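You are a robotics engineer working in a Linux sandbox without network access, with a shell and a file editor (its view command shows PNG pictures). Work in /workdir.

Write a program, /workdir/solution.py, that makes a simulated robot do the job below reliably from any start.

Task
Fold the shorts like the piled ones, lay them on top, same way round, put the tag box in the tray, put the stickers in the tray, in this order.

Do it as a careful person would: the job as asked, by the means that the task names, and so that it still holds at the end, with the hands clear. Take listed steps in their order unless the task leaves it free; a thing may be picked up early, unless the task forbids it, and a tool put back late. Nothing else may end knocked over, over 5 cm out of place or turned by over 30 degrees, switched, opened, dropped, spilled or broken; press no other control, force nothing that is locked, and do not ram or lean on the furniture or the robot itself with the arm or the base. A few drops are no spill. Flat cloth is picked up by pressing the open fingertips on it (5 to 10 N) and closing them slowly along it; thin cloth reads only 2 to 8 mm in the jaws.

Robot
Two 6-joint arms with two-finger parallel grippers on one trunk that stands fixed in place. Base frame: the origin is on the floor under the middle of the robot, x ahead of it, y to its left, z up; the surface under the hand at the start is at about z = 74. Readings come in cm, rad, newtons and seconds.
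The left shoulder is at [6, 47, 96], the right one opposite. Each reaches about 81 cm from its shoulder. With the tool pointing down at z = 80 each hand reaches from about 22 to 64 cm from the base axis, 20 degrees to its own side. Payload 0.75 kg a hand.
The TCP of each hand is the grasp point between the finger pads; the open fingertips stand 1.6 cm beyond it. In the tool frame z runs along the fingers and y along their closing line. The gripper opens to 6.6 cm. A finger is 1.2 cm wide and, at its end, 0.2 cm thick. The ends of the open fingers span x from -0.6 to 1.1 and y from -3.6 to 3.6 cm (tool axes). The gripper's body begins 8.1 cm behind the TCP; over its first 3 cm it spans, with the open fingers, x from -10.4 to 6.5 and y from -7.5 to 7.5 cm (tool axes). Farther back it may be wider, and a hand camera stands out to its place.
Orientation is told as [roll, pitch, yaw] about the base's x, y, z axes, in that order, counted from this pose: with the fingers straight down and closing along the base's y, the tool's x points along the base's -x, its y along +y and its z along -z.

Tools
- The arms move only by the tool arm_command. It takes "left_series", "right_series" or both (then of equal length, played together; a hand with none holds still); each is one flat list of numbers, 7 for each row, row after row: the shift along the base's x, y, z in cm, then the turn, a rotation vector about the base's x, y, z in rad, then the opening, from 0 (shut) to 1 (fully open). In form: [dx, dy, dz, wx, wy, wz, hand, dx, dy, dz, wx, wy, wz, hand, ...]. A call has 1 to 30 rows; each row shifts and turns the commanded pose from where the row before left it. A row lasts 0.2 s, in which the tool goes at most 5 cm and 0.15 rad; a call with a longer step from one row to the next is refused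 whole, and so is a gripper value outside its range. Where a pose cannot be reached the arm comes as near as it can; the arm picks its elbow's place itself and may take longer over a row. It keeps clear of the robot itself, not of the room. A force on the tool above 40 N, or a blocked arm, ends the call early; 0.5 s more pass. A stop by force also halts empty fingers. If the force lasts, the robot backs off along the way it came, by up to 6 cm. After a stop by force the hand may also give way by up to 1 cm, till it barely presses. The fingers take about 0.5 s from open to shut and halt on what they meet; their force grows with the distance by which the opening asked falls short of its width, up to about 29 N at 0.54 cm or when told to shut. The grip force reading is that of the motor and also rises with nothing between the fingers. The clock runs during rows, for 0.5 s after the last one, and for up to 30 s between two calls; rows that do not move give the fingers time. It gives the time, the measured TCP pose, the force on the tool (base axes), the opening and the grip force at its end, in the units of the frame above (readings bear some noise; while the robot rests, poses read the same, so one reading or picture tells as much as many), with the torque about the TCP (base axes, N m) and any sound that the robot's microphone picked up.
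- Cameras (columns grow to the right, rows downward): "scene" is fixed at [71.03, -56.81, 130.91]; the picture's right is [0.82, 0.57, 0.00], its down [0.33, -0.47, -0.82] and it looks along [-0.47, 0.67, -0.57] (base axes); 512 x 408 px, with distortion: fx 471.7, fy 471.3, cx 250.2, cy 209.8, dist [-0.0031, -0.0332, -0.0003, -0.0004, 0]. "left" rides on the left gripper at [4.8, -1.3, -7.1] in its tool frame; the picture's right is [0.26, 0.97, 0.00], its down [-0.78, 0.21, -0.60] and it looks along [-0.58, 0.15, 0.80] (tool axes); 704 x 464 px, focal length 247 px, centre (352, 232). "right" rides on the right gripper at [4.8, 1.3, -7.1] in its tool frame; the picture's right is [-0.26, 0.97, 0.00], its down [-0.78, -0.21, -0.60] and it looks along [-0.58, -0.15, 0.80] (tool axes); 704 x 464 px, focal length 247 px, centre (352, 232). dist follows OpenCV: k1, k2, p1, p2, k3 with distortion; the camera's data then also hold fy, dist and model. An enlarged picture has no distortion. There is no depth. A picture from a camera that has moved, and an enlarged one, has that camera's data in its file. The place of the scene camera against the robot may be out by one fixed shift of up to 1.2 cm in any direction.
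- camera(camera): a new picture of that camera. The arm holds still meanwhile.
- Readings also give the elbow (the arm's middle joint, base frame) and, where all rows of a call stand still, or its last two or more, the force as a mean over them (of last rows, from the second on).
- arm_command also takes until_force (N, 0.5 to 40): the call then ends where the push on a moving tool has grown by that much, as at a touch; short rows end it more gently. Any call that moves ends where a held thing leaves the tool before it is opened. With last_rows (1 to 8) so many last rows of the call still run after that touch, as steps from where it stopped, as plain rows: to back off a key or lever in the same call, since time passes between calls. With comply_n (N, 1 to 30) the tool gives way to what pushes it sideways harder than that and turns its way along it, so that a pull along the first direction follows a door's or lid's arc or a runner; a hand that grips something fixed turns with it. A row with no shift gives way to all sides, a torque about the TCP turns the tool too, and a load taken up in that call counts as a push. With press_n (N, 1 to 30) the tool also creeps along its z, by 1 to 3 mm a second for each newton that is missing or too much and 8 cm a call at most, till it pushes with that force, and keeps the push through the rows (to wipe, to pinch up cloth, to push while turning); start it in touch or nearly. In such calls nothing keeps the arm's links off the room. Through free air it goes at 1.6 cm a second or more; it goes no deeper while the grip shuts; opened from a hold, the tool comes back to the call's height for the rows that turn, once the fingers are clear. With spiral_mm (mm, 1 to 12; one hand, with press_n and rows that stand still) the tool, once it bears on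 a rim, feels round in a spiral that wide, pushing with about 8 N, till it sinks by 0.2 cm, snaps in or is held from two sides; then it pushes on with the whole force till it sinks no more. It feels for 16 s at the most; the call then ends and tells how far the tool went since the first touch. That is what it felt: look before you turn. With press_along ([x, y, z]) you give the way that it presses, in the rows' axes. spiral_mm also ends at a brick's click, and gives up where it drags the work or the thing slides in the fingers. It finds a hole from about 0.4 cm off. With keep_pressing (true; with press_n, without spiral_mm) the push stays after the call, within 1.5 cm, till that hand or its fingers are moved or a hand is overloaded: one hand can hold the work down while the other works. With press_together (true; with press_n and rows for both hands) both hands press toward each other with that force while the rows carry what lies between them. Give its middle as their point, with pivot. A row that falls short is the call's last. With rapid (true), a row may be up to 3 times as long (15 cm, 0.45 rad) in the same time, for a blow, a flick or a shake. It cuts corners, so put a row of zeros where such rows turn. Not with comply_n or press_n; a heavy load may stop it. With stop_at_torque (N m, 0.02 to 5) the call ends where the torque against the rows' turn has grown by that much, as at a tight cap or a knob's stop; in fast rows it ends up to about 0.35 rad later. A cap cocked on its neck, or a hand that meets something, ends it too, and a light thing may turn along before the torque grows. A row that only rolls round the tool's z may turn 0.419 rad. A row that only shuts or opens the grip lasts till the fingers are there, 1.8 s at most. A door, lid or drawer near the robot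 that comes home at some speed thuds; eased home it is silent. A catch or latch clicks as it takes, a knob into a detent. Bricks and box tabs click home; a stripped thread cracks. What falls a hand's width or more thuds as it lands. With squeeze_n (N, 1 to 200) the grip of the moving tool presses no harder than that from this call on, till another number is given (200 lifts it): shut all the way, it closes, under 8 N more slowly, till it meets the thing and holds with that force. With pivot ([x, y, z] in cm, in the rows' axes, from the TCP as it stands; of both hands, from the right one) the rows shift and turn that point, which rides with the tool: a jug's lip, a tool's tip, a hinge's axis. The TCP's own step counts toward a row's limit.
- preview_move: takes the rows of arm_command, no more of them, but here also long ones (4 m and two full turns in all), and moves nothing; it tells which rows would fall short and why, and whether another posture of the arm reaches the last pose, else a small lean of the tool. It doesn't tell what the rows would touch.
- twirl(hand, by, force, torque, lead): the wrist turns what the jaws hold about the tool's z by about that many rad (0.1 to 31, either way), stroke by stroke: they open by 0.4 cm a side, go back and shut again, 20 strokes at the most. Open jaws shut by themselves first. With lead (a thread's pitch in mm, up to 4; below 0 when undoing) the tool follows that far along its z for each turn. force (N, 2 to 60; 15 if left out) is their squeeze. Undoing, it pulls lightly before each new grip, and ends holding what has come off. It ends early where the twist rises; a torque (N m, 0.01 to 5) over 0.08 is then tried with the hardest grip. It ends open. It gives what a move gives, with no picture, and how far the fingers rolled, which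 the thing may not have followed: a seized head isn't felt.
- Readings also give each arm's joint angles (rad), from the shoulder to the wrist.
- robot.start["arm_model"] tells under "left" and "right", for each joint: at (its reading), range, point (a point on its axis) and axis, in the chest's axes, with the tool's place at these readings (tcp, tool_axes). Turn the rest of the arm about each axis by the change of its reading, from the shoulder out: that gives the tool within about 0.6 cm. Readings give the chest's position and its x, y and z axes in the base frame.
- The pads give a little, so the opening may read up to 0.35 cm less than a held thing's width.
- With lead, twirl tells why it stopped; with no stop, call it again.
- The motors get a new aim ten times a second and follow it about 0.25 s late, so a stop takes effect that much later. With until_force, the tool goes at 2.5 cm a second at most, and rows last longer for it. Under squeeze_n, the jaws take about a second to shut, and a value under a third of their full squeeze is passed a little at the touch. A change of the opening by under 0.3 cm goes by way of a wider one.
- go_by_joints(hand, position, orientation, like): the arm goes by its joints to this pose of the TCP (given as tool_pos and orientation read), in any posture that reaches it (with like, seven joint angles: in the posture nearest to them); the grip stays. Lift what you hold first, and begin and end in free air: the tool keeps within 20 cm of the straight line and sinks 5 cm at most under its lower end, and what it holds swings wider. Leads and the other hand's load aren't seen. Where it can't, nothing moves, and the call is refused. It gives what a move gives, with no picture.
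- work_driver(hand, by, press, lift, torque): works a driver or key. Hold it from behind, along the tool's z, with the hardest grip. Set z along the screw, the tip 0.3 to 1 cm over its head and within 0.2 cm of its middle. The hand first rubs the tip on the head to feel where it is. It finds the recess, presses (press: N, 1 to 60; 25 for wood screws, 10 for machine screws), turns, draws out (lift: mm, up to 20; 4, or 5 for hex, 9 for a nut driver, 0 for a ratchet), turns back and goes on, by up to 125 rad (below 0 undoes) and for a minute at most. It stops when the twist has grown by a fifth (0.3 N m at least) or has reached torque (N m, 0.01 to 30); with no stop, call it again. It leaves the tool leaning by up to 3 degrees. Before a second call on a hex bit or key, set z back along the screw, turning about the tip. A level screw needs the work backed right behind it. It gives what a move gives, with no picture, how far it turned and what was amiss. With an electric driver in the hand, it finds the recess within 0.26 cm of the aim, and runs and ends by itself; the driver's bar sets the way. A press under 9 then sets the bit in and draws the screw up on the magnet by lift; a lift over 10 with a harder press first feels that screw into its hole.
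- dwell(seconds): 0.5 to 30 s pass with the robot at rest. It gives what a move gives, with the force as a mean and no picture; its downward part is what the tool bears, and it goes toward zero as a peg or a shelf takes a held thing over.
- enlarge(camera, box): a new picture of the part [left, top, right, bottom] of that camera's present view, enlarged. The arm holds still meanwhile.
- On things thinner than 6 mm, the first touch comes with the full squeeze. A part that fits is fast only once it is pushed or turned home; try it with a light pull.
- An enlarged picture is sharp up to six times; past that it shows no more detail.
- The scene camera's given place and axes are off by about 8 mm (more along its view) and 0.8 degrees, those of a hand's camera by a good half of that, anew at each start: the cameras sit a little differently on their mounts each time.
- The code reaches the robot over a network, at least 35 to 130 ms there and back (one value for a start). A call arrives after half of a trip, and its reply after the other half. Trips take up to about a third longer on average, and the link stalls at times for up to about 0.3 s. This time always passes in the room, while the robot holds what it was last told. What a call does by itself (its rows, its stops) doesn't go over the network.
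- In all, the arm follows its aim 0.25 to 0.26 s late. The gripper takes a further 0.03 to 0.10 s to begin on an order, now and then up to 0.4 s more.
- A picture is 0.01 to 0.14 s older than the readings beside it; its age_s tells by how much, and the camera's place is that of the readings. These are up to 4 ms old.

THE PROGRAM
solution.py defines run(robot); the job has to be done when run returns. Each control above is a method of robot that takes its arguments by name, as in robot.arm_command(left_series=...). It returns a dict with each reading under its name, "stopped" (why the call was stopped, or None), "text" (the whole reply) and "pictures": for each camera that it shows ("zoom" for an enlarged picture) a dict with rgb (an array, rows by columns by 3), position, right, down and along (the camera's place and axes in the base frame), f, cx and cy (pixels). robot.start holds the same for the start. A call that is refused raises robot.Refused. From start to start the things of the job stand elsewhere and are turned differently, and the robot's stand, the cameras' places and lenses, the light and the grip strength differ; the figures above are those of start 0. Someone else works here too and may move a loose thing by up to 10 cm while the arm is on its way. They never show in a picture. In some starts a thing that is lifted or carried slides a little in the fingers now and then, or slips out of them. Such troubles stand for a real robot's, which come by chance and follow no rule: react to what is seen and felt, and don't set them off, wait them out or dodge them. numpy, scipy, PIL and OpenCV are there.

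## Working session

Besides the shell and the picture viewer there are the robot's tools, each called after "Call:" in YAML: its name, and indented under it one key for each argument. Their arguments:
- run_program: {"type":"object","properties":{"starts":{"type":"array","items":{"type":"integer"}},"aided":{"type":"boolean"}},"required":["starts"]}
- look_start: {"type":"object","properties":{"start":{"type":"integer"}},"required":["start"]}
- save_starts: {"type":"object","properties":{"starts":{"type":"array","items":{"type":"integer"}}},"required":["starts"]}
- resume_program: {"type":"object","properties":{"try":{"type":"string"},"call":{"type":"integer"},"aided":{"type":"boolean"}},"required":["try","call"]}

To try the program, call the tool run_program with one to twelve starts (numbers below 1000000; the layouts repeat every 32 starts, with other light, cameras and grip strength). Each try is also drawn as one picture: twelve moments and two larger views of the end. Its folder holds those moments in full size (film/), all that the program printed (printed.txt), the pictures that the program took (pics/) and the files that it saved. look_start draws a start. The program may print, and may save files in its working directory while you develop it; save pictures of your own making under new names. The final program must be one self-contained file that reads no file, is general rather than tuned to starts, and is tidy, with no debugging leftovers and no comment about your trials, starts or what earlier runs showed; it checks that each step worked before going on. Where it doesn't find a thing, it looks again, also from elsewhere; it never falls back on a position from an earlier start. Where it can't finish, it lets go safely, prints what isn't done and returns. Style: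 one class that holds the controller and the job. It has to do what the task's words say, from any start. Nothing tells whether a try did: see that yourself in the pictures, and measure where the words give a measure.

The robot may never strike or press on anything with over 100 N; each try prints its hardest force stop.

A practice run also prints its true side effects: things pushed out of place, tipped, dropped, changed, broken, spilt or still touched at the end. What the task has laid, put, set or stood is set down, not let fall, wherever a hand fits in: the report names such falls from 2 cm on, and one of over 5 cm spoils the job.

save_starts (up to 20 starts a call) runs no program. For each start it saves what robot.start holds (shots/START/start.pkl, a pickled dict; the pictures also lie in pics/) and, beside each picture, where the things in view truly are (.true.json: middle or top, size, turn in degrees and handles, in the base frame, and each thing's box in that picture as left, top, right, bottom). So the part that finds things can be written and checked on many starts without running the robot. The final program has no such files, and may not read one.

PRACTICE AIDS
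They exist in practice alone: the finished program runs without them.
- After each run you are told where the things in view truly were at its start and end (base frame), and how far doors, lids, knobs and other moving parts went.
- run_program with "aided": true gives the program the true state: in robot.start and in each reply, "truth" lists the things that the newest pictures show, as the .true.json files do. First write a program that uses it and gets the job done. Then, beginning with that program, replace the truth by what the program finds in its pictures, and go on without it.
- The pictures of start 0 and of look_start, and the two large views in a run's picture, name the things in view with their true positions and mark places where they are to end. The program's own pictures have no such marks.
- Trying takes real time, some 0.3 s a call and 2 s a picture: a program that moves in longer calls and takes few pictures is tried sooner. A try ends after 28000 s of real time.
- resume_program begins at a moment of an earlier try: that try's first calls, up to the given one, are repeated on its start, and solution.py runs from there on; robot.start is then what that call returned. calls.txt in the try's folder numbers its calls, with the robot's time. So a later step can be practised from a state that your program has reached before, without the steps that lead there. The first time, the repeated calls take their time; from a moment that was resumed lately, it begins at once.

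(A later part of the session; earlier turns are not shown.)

View /workdir/view/m0.png

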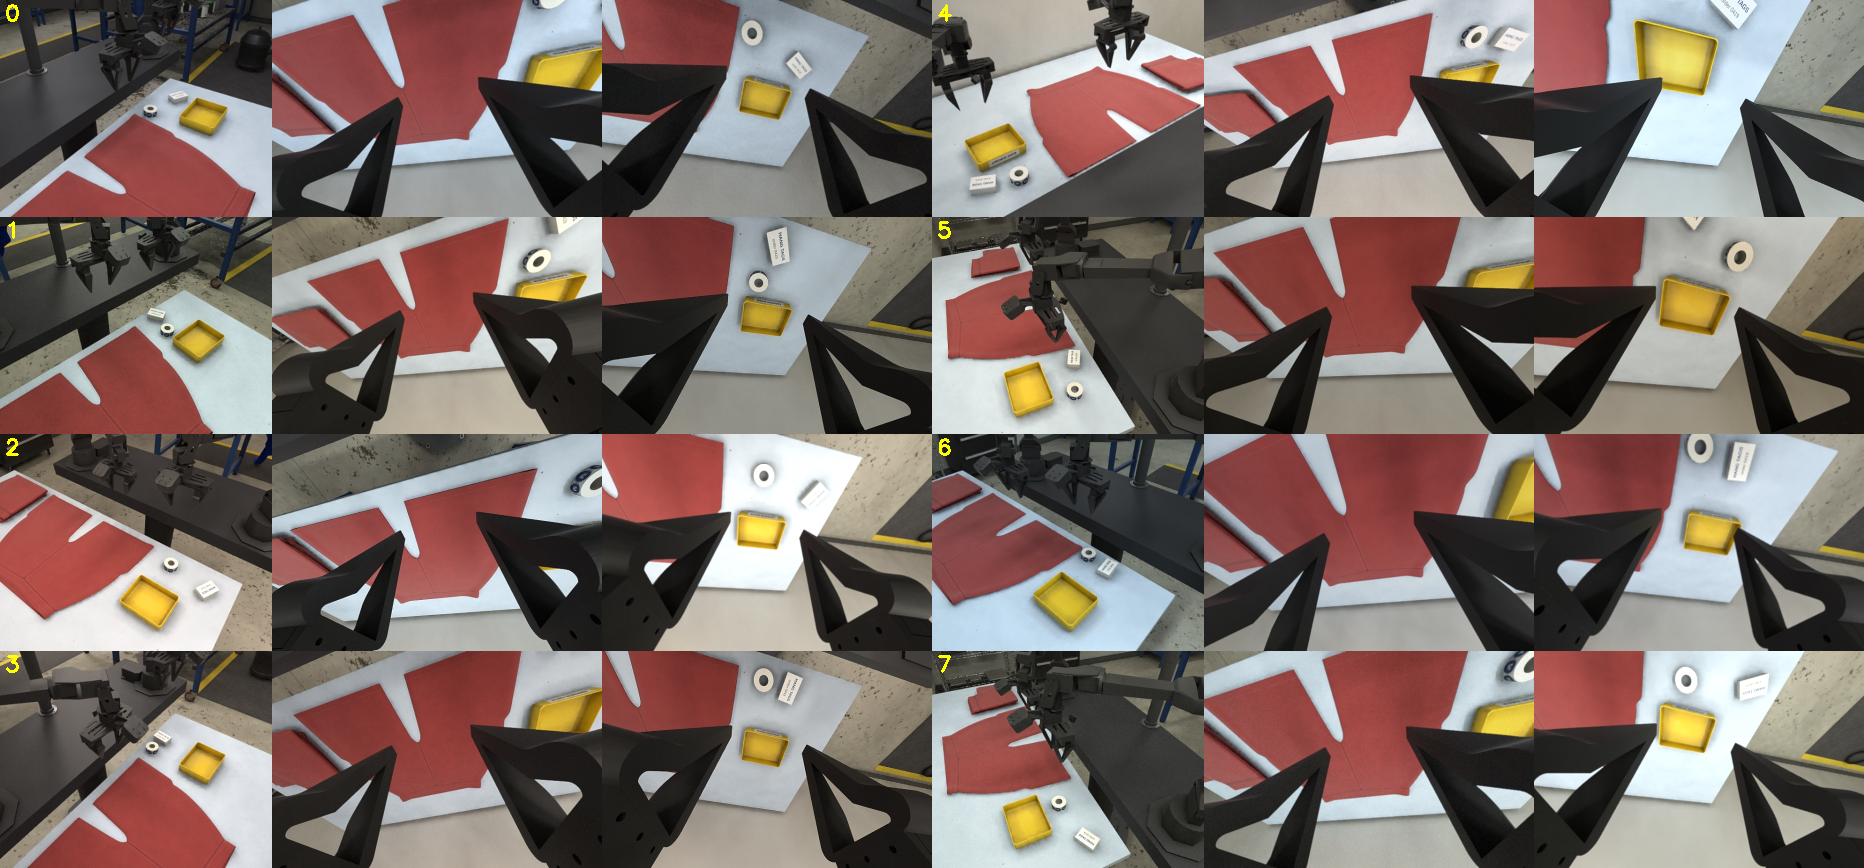

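View /workdir/view/m1.png

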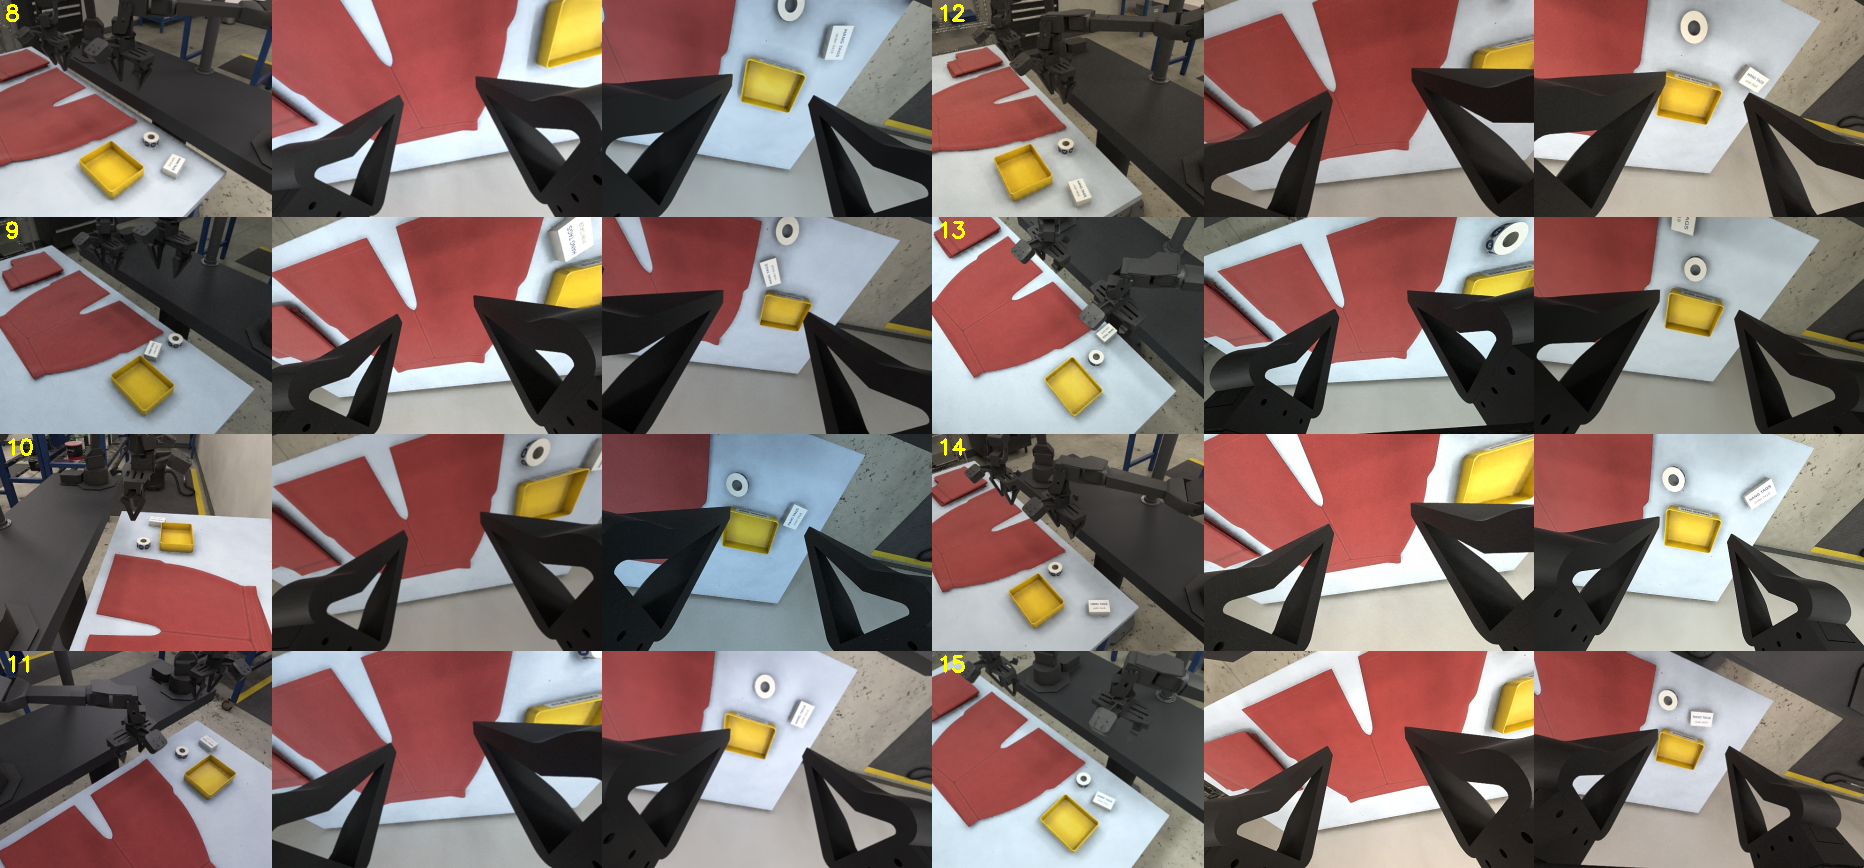

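View /workdir/view/m2.png

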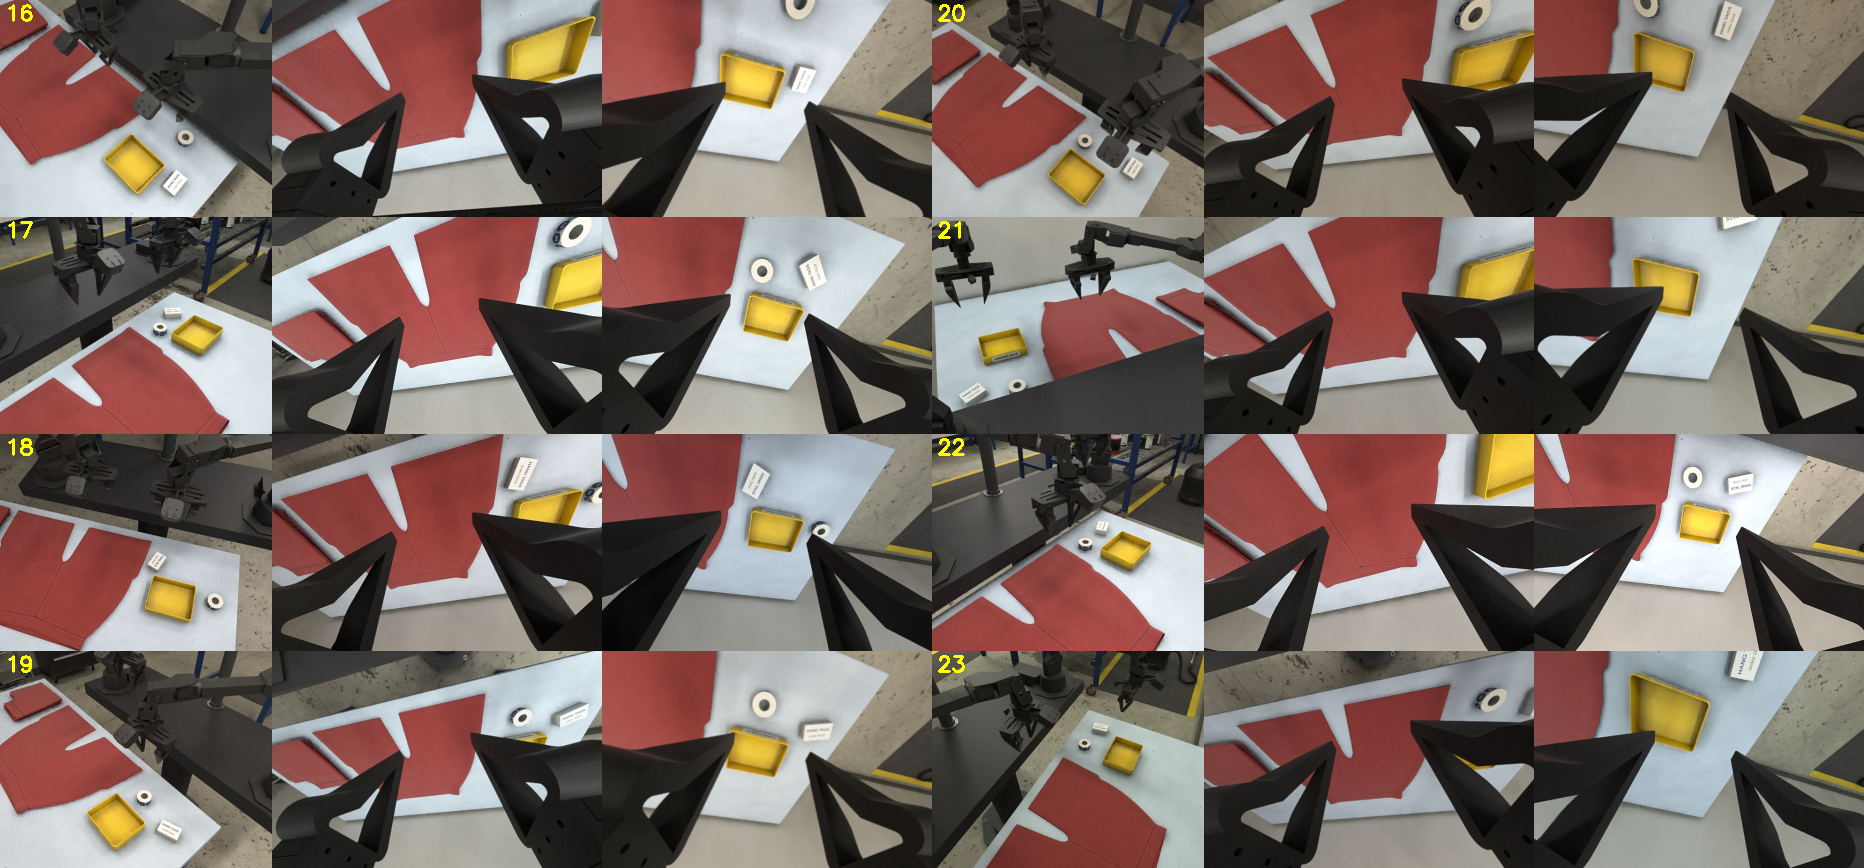

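View /workdir/view/m3.png

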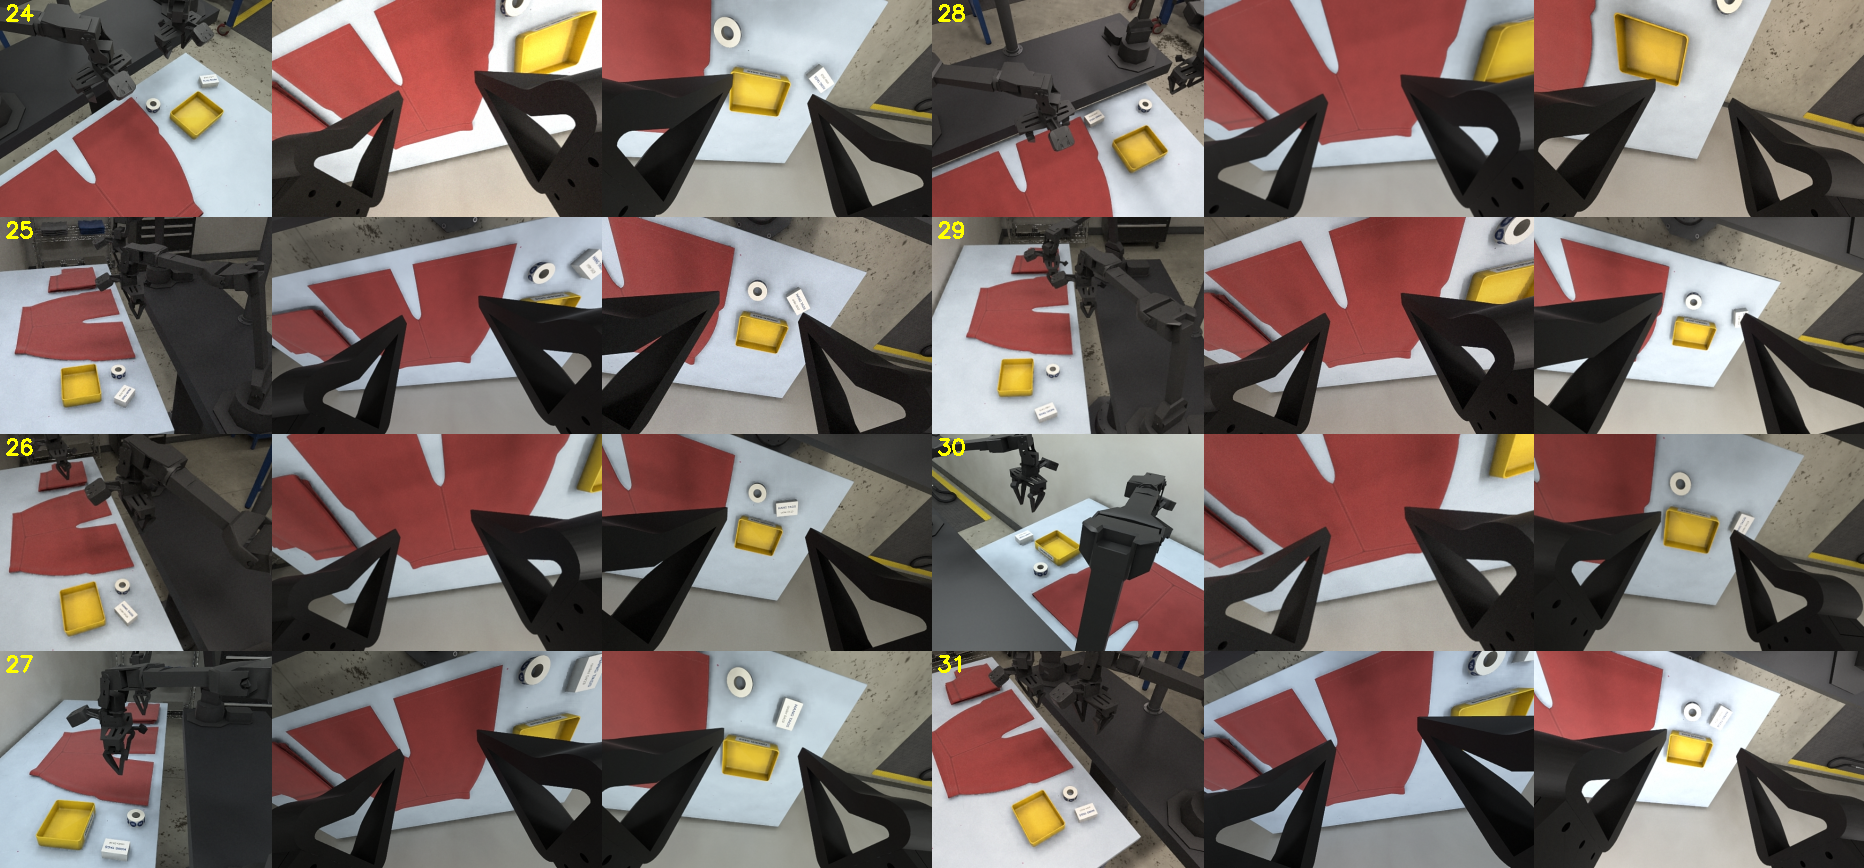

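```bash
cd /workdir; cat > solution.py <<'E'
import numpy as np, time, pickle
from scipy.spatial.transform import Rotation as Rot
R0=np.diag([-1.,1,-1])
def run(robot):
    st=robot.start
    P={h:np.array(st[h+'_tool_pos']) for h in('left','right')}
    R={h:Rot.from_euler('xyz',st[h+'_orientation']) for h in('left','right')}
    def go(h,p,rpy,g=1):
        Rt=Rot.from_euler('xyz',rpy)
        w=(Rt*R[h].inv()).as_rotvec(); d=np.array(p)-P[h]
        n=int(max(np.linalg.norm(d)/4,np.linalg.norm(w)/0.13))+1
        r=robot.arm_command(**{h+'_series':(list(d/n)+list(w/n)+[g])*n})
        P[h]=np.array(p,float);R[h]=Rt
        print(p,rpy);print(r['text'],list(r['pictures']),list(r))
        return r
    for p,rpy in [((40,-72,110),(0,0,0)),((45,-72,110),(0,0.6,0)),((40,-72,95),(0,0.3,0)),((40,-55,85),(0,0,-1.57)),((22,-72,85),(0,0,0)),((40,-90,88),(0,0,1.57)),((45,-30,115),(0,0.5,0))]:
        go('right',p,rpy)
        robot.camera(camera='right')
    print(robot.preview_move(right_series=[40,0,-39,0,-0.5,0,1])) 
E
```

```text
(no output)
```

Call:
run_program:
  starts: [0]
  aided: true

```text
start 0: the program ran to its end; ended at 22 s after 15 calls; force stops 0; side effects: none; picture: runs/004_start0/film.png
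truly, at the start (base frame, cm): red shorts middle [48.8, -23.0, 74.3], its own corners (two of the hem, then the upper outer ends) [[25.0, 8.7, 74.6], [25.0, -54.7, 74.6], [73.0, -42.8, 74.7], [72.9, -3.5, 75.1]], the middle of its top edge [73.0, -23.0, 74.2], 100% lying open; tag box middle [33.8, 28.2, 75.4], turned 61.0 degrees; order tray top [48.0, 21.0, 74.4], turned -90.0 degrees; stickers middle [29.5, 12.9, 75.3], turned 176.0 degrees; tray middle [48.0, 21.0, 76.0], turned -90.0 degrees
truly, at the end (base frame, cm): red shorts middle [48.8, -23.0, 74.3], its own corners (two of the hem, then the upper outer ends) [[25.0, 8.7, 74.6], [25.0, -54.7, 74.6], [73.0, -42.8, 74.7], [72.9, -3.5, 75.1]], the middle of its top edge [73.0, -23.0, 74.2], 100% lying open; tag box middle [33.8, 28.2, 75.4], turned 61.0 degrees; order tray top [48.0, 21.0, 74.4], turned -90.0 degrees; stickers middle [29.5, 12.9, 75.3], turned 176.0 degrees; tray middle [48.0, 21.0, 76.0], turned -90.0 degrees
ight_elbow', "right joints allow a turn about the tool's z of", 'chest position', 'chest axes', 'truth', 'pictures']
(45, -30, 115) (0, 0.5, 0)
time_s: 21.2
left_tool_pos: [31.21, 16.57, 105.28]
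left_orientation: [0.012, 0.01, -0.004]
left_contact_force: [0.7, 0.3, 0.4]
left_moment: [0.02, 0.0, 0.04]
left_gripper_width: 6.6
left_grasp_force: 0.1
left_joint angles: [0.88, 0.131, 0.0, 1.429, 0.0, 1.597, 0.874]
left_elbow: [12.31, 39.39, 125.01]
right_tool_pos: [41.98, -29.78, 115.16]
right_orientation: [0.01, 0.171, 0.002]
right_contact_force: [-9.3, -4.2, -8.0]
right_moment: [0.0, -0.1, -0.05]
right_gripper_width: 6.6
right_grasp_force: 0.0
right_joint angles: [0.408, 0.342, 0.0, 0.796, 0.093, 2.155, 0.452]
right_elbow: [20.38, -40.81, 122.3]
right joints allow a turn about the tool's z of: [2.443, -3.491]
chest position: [0.01, 0.01, 96.0]
chest axes: [[1.0, 0.0, 0.0], [0.0, 1.0, 0.0], [0.0, 0.0, 1.0]] [] ['stopped', 'text', 'time_s', 'left_tool_pos', 'left_orientation', 'left_contact_force', 'left_moment', 'left_gripper_width', 'left_grasp_force', 'left_joint angles', 'left_elbow', 'right_tool_pos', 'right_orientation', 'right_contact_force', 'right_moment', 'right_gripper_width', 'right_grasp_force', 'right_joint angles', 'right_elbow', "right joints allow a turn about the tool's z of", 'chest position', 'chest axes', 'truth', 'pictures']
{'stopped': None, 'text': 'right hand would fall short: row 1 (row 1: the arm is stretched; short by 26.0 cm and 0.227 rad; no clear posture reaches the last pose from here)', 'right hand would fall short': 'row 1 (row 1: the arm is stretched; short by 26.0 cm and 0.227 rad; no clear posture reaches the last pose from here)', 'truth': [{'name': 'red shorts', 'centre': [48.8, -23.0, 74.3], 'corners': [[72.9, -3.5, 75.1], [25.0, 8.7, 74.6], [25.0, -54.7, 74.6], [73.0, -42.8, 74.7]], 'top_z': 75.8, 'own_corners': [[25.0, 8.7, 74.6], [25.0, -54.7, 74.6], [73.0, -42.8, 74.7], [72.9, -3.5, 75.1]], 'lies_open': 1.0, 'neck': [73.0, -23.0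, 74.2]}, {'name': 'tag box', 'centre': [33.8, 28.2, 75.4], 'size': [7.0, 4.5, 2.8], 'yaw': 61.0, 'tilt': 0, 'foot_top_z': [74.0, 76.8]}, {'name': 'order tray', 'top': [48.0, 21.0, 74.4], 'size': [15.4, 12.4], 'yaw': -90.0}, {'name': 'stickers', 'centre': [29.5, 12.9, 75.3], 'size': [5.4, 5.4, 2.6], 'yaw': 176.0, 'tilt': 0, 'foot_top_z': [74.0, 76.6]}, {'name': 'tray', 'centre': [48.0, 21.0, 76.0], 'size': [16.0, 13.0, 4.0], 'yaw': -90.0, 'tilt': 0, 'foot_top_z': [74.0, 78.0]}], 'pictures': {}}
```

```bash
cd /workdir; ls runs/004_start0 runs/004_start0/*/; cat runs/004_start0/calls.txt | cut -c1-200; grep -E "^\(|right_tool|right_ori|right_cont|right_joint|short|stop" runs/004_start0/printed.txt | cut -c1-160 | grep -v chest
```

```text
runs/004_start0:
calls.txt
film
film.png
pics
printed.txt
solution.py

runs/004_start0/film/:
00_0s.png
01_0s.png
02_5s.png
03_5s.png
04_5s.png
05_10s.png
06_10s.png
07_17s.png
08_17s.png
09_17s.png
10_22s.png
11_22s.png

runs/004_start0/pics/:
000_left.json
000_left.png
000_right.json
000_right.png
000_scene.json
000_scene.png
002_right.json
002_right.png
005_right.json
005_right.png
007_right.json
007_right.png
010_right.json
010_right.png
012_right.json
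012_right.png
015_right.json
015_right.png
017_right.json
017_right.png
1 3.8 s arm_command
2 3.9 s camera
3 5.2 s arm_command
4 5.3 s camera
5 6.9 s arm_command
6 7.0 s camera
7 10.3 s arm_command
8 10.4 s camera
9 13.6 s arm_command
10 13.8 s camera
11 17.0 s arm_command
12 17.1 s camera
13 21.2 s arm_command
14 21.3 s camera
15 21.4 s preview_move
(40, -72, 110) (0, 0, 0)
right_tool_pos: [39.87, -71.74, 110.04]
right_orientation: [0.028, 0.0, 0.0]
right_contact_force: [-7.4, 5.4, -4.6]
right_joint angles: [-0.642, 0.243, 0.0, 1.117, 0.023, 1.799, -0.637]
(45, -72, 110) (0, 0.6, 0)
right_tool_pos: [42.31, -71.84, 109.98]
right_orientation: [0.026, 0.271, 0.005]
right_contact_force: [-12.3, 7.9, -6.9]
right_joint angles: [-0.546, 0.55, 0.0, 0.653, -0.143, 2.18, -0.616]
right hand out of reach, approached as far as the arm can: row 3 (row 3: joint 5 at its end (1 is at the shoulder); short by 0.8 cm and 0.087 rad)
(40, -72, 95) (0, 0.3, 0)
right_tool_pos: [37.47, -71.65, 94.63]
right_orientation: [0.033, -0.009, -0.005]
right_contact_force: [8.4, -5.8, -0.4]
right_joint angles: [-0.681, 0.202, 0.0, 1.695, 0.031, 1.26, -0.686]
(40, -55, 85) (0, 0, -1.57)
right_tool_pos: [37.29, -54.76, 85.64]
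right_orientation: [0.018, -0.335, -1.573]
right_contact_force: [-0.7, 0.7, 2.5]
right_joint angles: [-0.038, 0.11, 0.0, 2.22, -0.457, 0.834, 1.845]
(22, -72, 85) (0, 0, 0)
right_tool_pos: [19.22, -71.31, 85.27]
right_orientation: [0.027, -0.338, -0.007]
right_contact_force: [-1.3, 4.6, 0.2]
right_joint angles: [-1.312, -0.021, 0.0, 2.417, 0.503, 0.749, -1.682]
(40, -90, 88) (0, 0, 1.57)
right_tool_pos: [37.23, -89.74, 88.1]
right_orientation: [0.019, -0.352, 1.562]
right_contact_force: [-8.2, 13.0, -1.1]
right_joint angles: [-1.004, 1.03, 0.0, 0.524, 0.182, 1.892, -2.539]
(45, -30, 115) (0, 0.5, 0)
right_tool_pos: [41.98, -29.78, 115.16]
right_orientation: [0.01, 0.171, 0.002]
right_contact_force: [-9.3, -4.2, -8.0]
right_joint angles: [0.408, 0.342, 0.0, 0.796, 0.093, 2.155, 0.452]
{'stopped': None, 'text': 'right hand would fall short: row 1 (row 1: the arm is stretched; short by 26.0 cm and 0.227 rad; no clear posture reaches the last po
```

View /workdir/runs/004_start0/film.png

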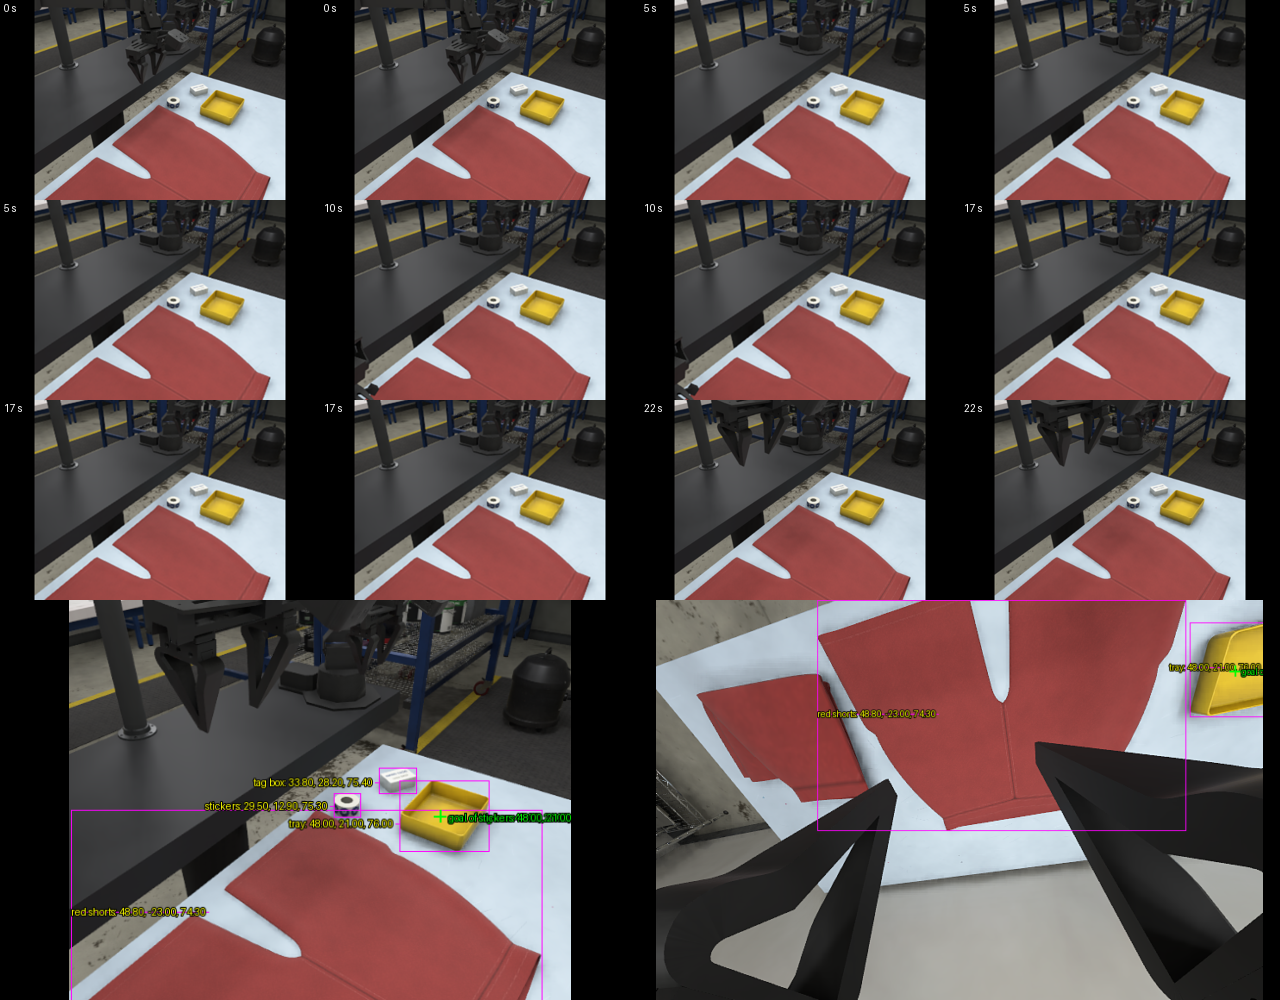

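```bash
cd /workdir; cat > tile.py <<'E'
import sys,cv2,numpy as np,os
def tile(files,out,cols=3,w=620):
    ims=[]
    for f in files:
        im=cv2.imread(f) if isinstance(f,str) else f
        im=cv2.resize(im,(w,int(im.shape[0]*w/im.shape[1])),interpolation=cv2.INTER_AREA)
        if isinstance(f,str): cv2.putText(im,'/'.join(f.split('/')[1:2]+f.split('/')[-1:]),(4,14),0,0.45,(0,255,255),1)
        ims.append(im)
    h=max(i.shape[0] for i in ims)
    ims=[np.pad(i,((0,h-i.shape[0]),(0,0),(0,0))) for i in ims]
    while len(ims)%cols: ims.append(ims[0]*0)
    cv2.imwrite(out,np.vstack([np.hstack(ims[i:i+cols]) for i in range(0,len(ims),cols)]))
if __name__=='__main__':
    tile(sys.argv[3:],'view/t.png',int(sys.argv[1]),int(sys.argv[2]))
E
python3 tile.py 2 704 runs/004_start0/pics/0{02,05,07,10,12,15}_right.png
```

```text
(no output)
```

View /workdir/view/t.png

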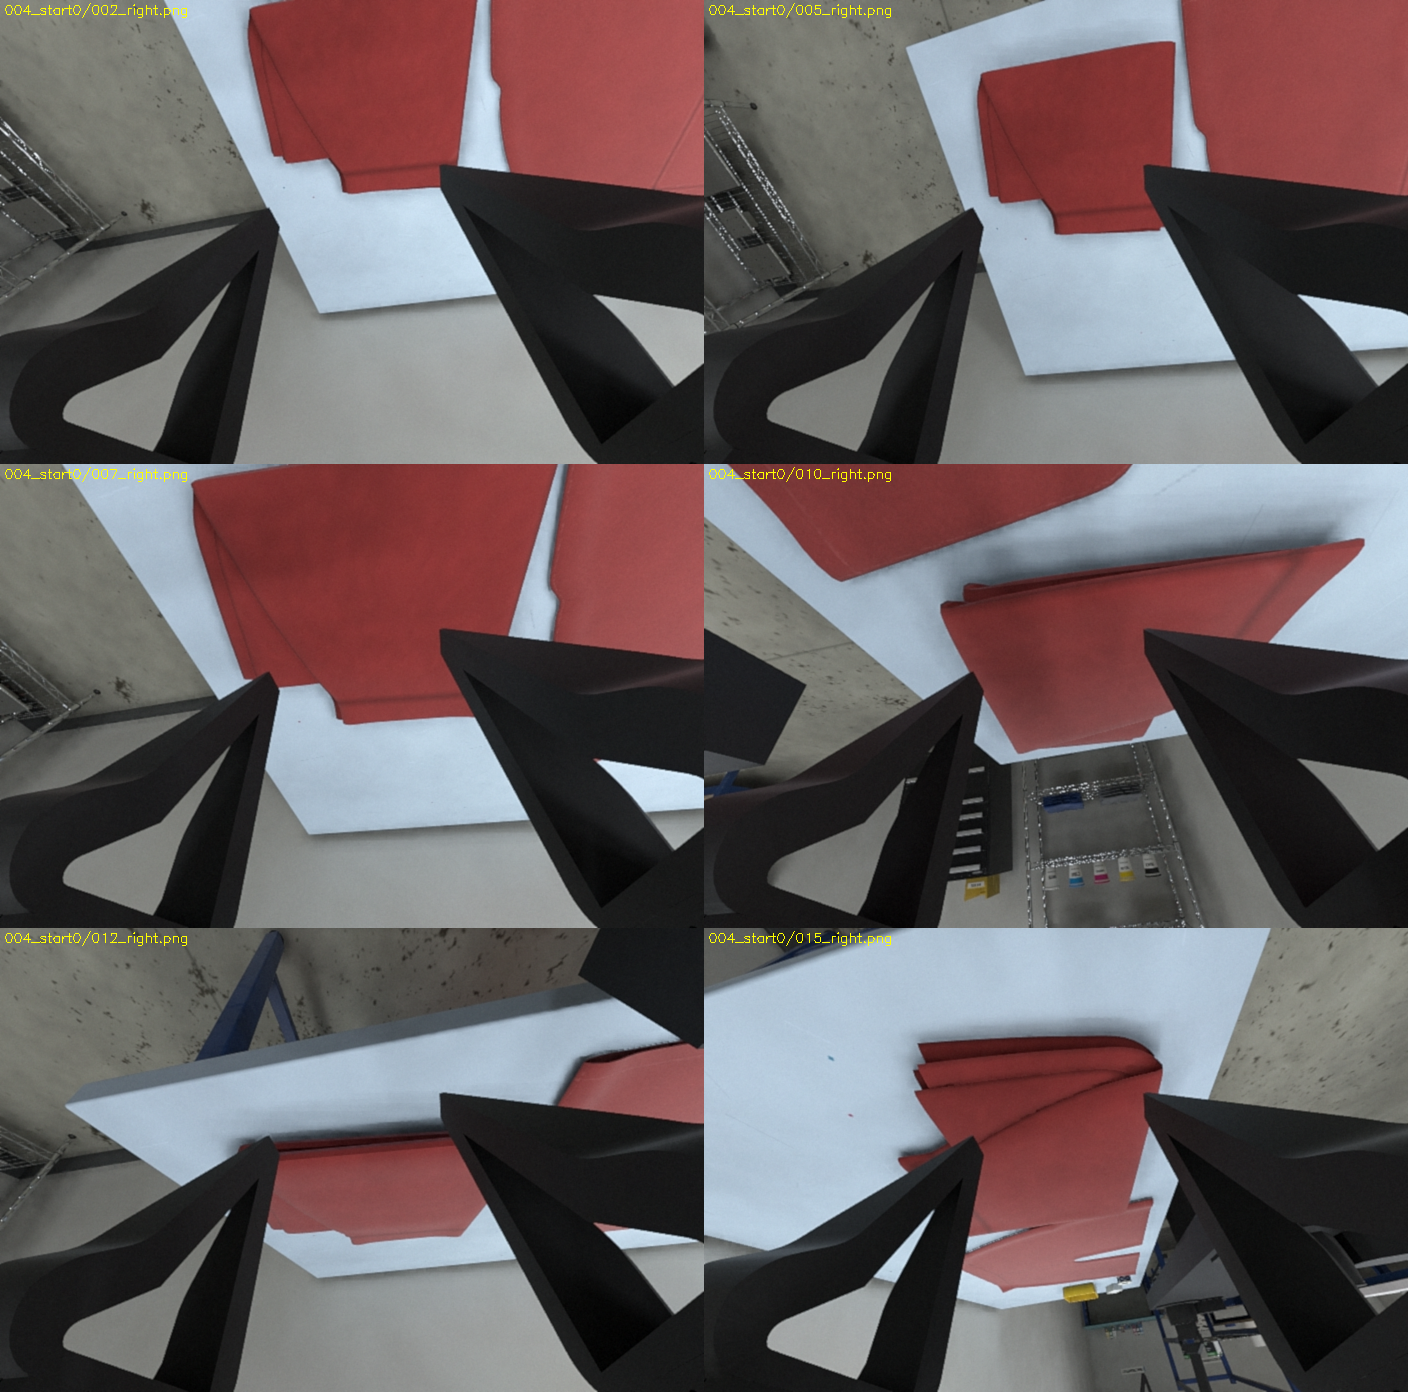

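```bash
cd /workdir; cat > lib.py <<'E'
import json,cv2,numpy as np
def load(f):
    c=json.load(open(f.replace('.png','.json')))
    c={k:(np.array(v,float) if isinstance(v,list) else v) for k,v in c.items()}
    c['rgb']=cv2.imread(f)[...,::-1].copy()
    return c
def proj(c,P):
    d=P-c['position'];z=d@c['along'];z=np.where(z>1e-3,z,np.nan)
    x=d@c['right']/z;y=d@c['down']/z
    if 'dist' in c:
        k1,k2,p1,p2,k3=c['dist'];r=x*x+y*y;s=1+k1*r+k2*r*r+k3*r**3
        s=np.where(r<1,s,np.nan)
        x,y=x*s+2*p1*x*y+p2*(r+2*x*x),y*s+p1*(r+2*y*y)+2*p2*x*y
    return np.stack([c['cx']+c['f']*x,c['cy']+c.get('fy',c['f'])*y],-1)
def top(c,z=74.3,xr=(10,90),yr=(-110,30),s=8,grid=10):
    # up = +x, left = +y
    xs=xr[1]-np.arange(int((xr[1]-xr[0])*s))/s;ys=yr[1]-np.arange(int((yr[1]-yr[0])*s))/s
    X,Y=np.meshgrid(xs,ys,indexing='ij')
    uv=np.nan_to_num(proj(c,np.stack([X,Y,X*0+z],-1)),nan=-10).astype(np.float32)
    im=cv2.remap(c['rgb'],uv[...,0],uv[...,1],cv2.INTER_LINEAR)[...,::-1].copy()
    if grid:
        o=im.copy()
        for x in range(int(np.ceil(xr[0]/grid)*grid),int(xr[1]),grid):
            r=int((xr[1]-x)*s);cv2.line(o,(0,r),(im.shape[1],r),(0,255,0),1);cv2.putText(im,str(x),(2,r-2),0,0.45,(0,200,0),1);cv2.putText(o,str(x),(2,r-2),0,0.45,(0,200,0),1)
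        for y in range(int(np.ceil(yr[0]/grid)*grid),int(yr[1]),grid):
            r=int((yr[1]-y)*s);cv2.line(o,(r,0),(r,im.shape[0]),(0,255,0),1);cv2.putText(im,str(y),(r+2,im.shape[0]-4),0,0.45,(0,200,0),1);cv2.putText(o,str(y),(r+2,im.shape[0]-4),0,0.45,(0,200,0),1)
        im=cv2.addWeighted(im,0.75,o,0.25,0)
    return im
E
python3 -c "
from lib import *
from tile import tile
ims=[top(load(f),76.5,(15,65),(-100,-45),12,5) for f in ['runs/004_start0/pics/005_right.png','runs/004_start0/pics/007_right.png','runs/004_start0/pics/017_right.png','runs/004_start0/pics/010_right.png','shots/5/pics/000_scene.png','shots/4/pics/000_scene.png']]
tile(ims,'view/t.png',3,660)
"
```

```text
(no output)
```

View /workdir/view/t.png

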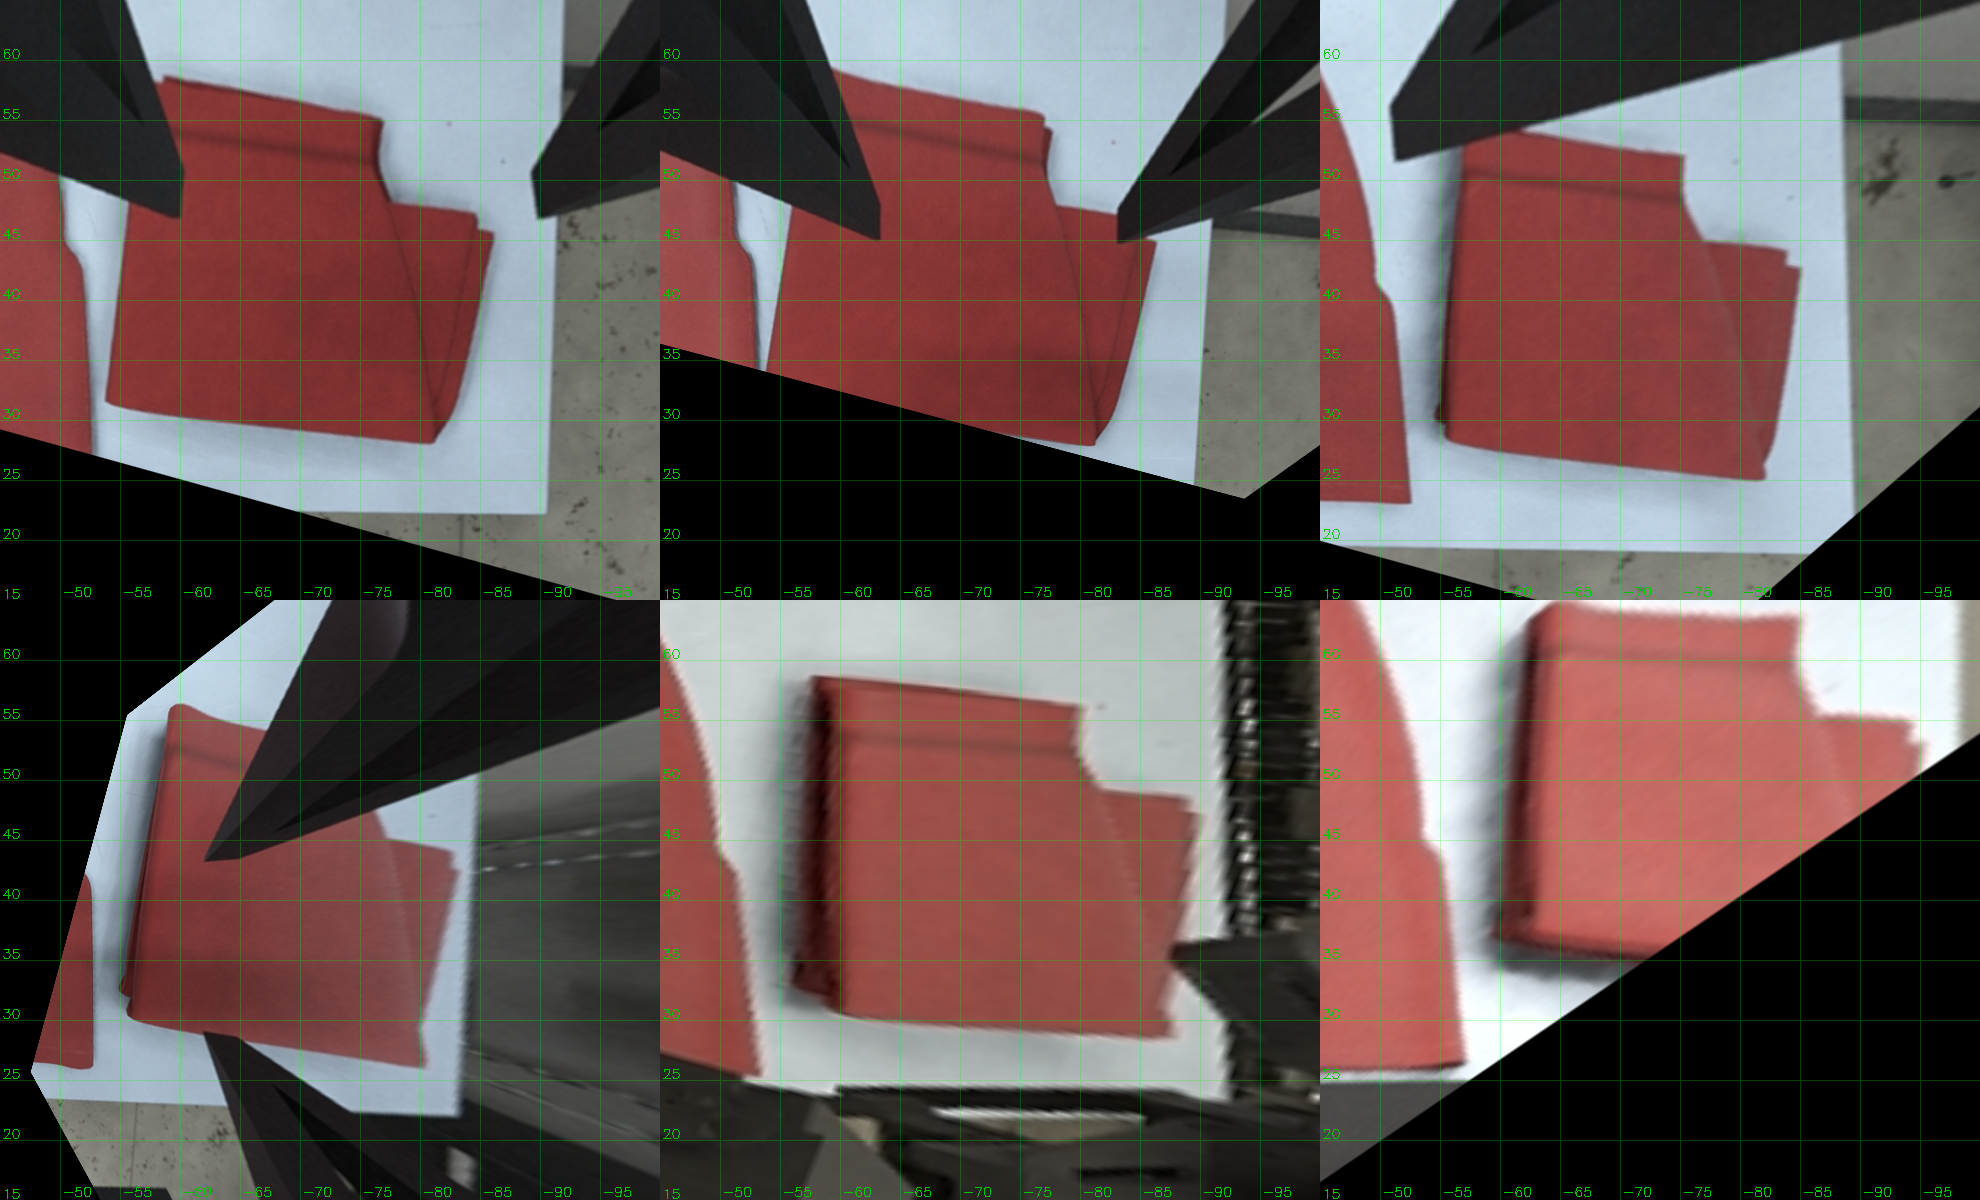

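```bash
cd /workdir; cat > base.py <<'E'
import numpy as np, time, pickle, cv2
from scipy.spatial.transform import Rotation as Rot, Slerp
R0=np.diag([-1.,1,-1])
SH={'left':np.array([6,47,96.]),'right':np.array([6,-47,96.])}
def ori(yaw=0,pitch=0,roll=0):
    # yaw about z, pitch>0: fingers lean toward the yaw direction; roll>0: fingers lean to the left of it
    return Rot.from_euler('ZYX',[yaw,-pitch,roll],degrees=True)
def zax(R): return R.apply([0,0,-1.])
class B:
    def __init__(s,robot):
        s.r=robot;s.last=robot.start;s.P={};s.R={};s.G={}
        for h in SH:
            s.sync(h);w=s.last[h+'_gripper_width'];s.G[h]=min(1,w/6.6) if w>1.5 else 0
    def sync(s,h):
        s.P[h]=np.array(s.last[h+'_tool_pos'],float);s.R[h]=Rot.from_euler('xyz',s.last[h+'_orientation'])
    def tip(s,h):
        return np.array(s.last[h+'_tool_pos'])+1.6*zax(Rot.from_euler('xyz',s.last[h+'_orientation']))
    def ctip(s,h): return s.P[h]+1.6*zax(s.R[h])
    def log(s,h,tag=''):
        r=s.last
        extra=[l for l in r['text'].split('\n') if not l.startswith(('left_','right_','chest','time_s','right joints','left joints'))]
        print(f"{r['time_s']:.1f} {tag} {h[0]} tip",s.tip(h).round(2),'cmd',s.ctip(h).round(2),'F',r[h+'_contact_force'],'w',r[h+'_gripper_width'],'g',r[h+'_grasp_force'],r['stopped'] or '',*extra)
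    def rows(s,h,way,v=3,w=0.12):
        P,R,G=s.ctip(h),s.R[h],s.G[h];out=[]
        for wp in way:
            p=np.array(wp[0],float);Rn=wp[1] if len(wp)>1 and wp[1] is not None else R;g=wp[2] if len(wp)>2 and wp[2] is not None else G
            rv=(Rn*R.inv()).as_rotvec()
            n=max(1,int(np.ceil(max(np.linalg.norm(p-P)/v,np.linalg.norm(rv)/w))),wp[3] if len(wp)>3 else 1)
            for i in range(1,n+1): out.append((P+(p-P)*i/n,Rot.from_rotvec(rv*i/n)*R,G+(g-G)*i/n))
            P,R,G=p,Rn,g
        return out
    def play(s,tr,tag='',**kw):
        n=max(len(t) for t in tr.values())
        for a in range(0,n,30):
            args={}
            for h,t in tr.items():
                ser=[]
                for i in range(a,min(n,a+30)):
                    p,R,g=t[min(i,len(t)-1)];p=p-1.6*zax(R)
                    ser+=list(p-s.P[h])+list((R*s.R[h].inv()).as_rotvec())+[float(np.clip(g,0,1))]
                    s.P[h],s.R[h],s.G[h]=p,R,g
                args[h+'_series']=[float(x) for x in ser]
            s.last=s.r.arm_command(**args,**kw)
            for h in tr: s.log(h,tag)
            if s.last['stopped'] or 'out of reach' in s.last['text']:
                for h in tr: s.sync(h)
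                return False
        if 'press_n' in kw:
            for h in tr: s.P[h][2]=s.last[h+'_tool_pos'][2]
        return True
    def go(s,h,*way,v=3,w=0.12,tag='',**kw): return s.play({h:s.rows(h,way,v,w)},tag,**kw)
    def pic(s,*cs):
        for c in cs: r=s.r.camera(camera=c)
        s.truth(r);return r['pictures'][c]
    def truth(s,r=None):
        for t in (r or s.last).get('truth',[]):
            if 'shorts' in t['name']:
                print('   T',{k:v for k,v in t.items() if k not in('name','box','corners')});s.T=t;return t
    def pinch(s,h,xy,R,g=1,z=74.5,f=6,n=8):
        s.go(h,((*xy,z+6),R,g),((*xy,z+0.8),),tag='over')
        s.go(h,(s.ctip(h),None,None,6),press_n=f,tag='press')
        s.go(h,(s.ctip(h),None,0,n),(s.ctip(h),None,0,2),press_n=f,tag='shut')
E
cat > e1.py <<'E'
def run(robot):
    b=B(robot);T=b.truth();x0=T['own_corners'][0][0];yc=T['neck'][1]
    b.go('left',((45,12,105),ori(-80,0)))
    h='right';u=24;v=26.5
    b.go(h,((x0+u,yc+v,90),ori(0,0)))
    b.pic('right')
    b.pinch(h,(x0+u,yc+v),ori(0,0),g=0.7)
    b.pic('right','left')
    for a0,a1 in((0,20),(20,60),(60,100),(100,140),(140,176)):
        b.go(h,*[((x0+u,yc+v*np.cos(a),74.5+0.85*v*np.sin(a)),) for a in np.radians(np.linspace(a0,a1,9)[1:])],tag='arc')
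        b.pic('left','scene')
    b.pic('right')
    b.go(h,(b.ctip(h),None,0.7,4),(b.ctip(h)+[0,0,10],))
    b.go(h,((40,yc-12,110),ori(0,-15),1))
    b.pic('right','left','scene')
E
cat base.py e1.py > solution.py
```

```text
(no output)
```

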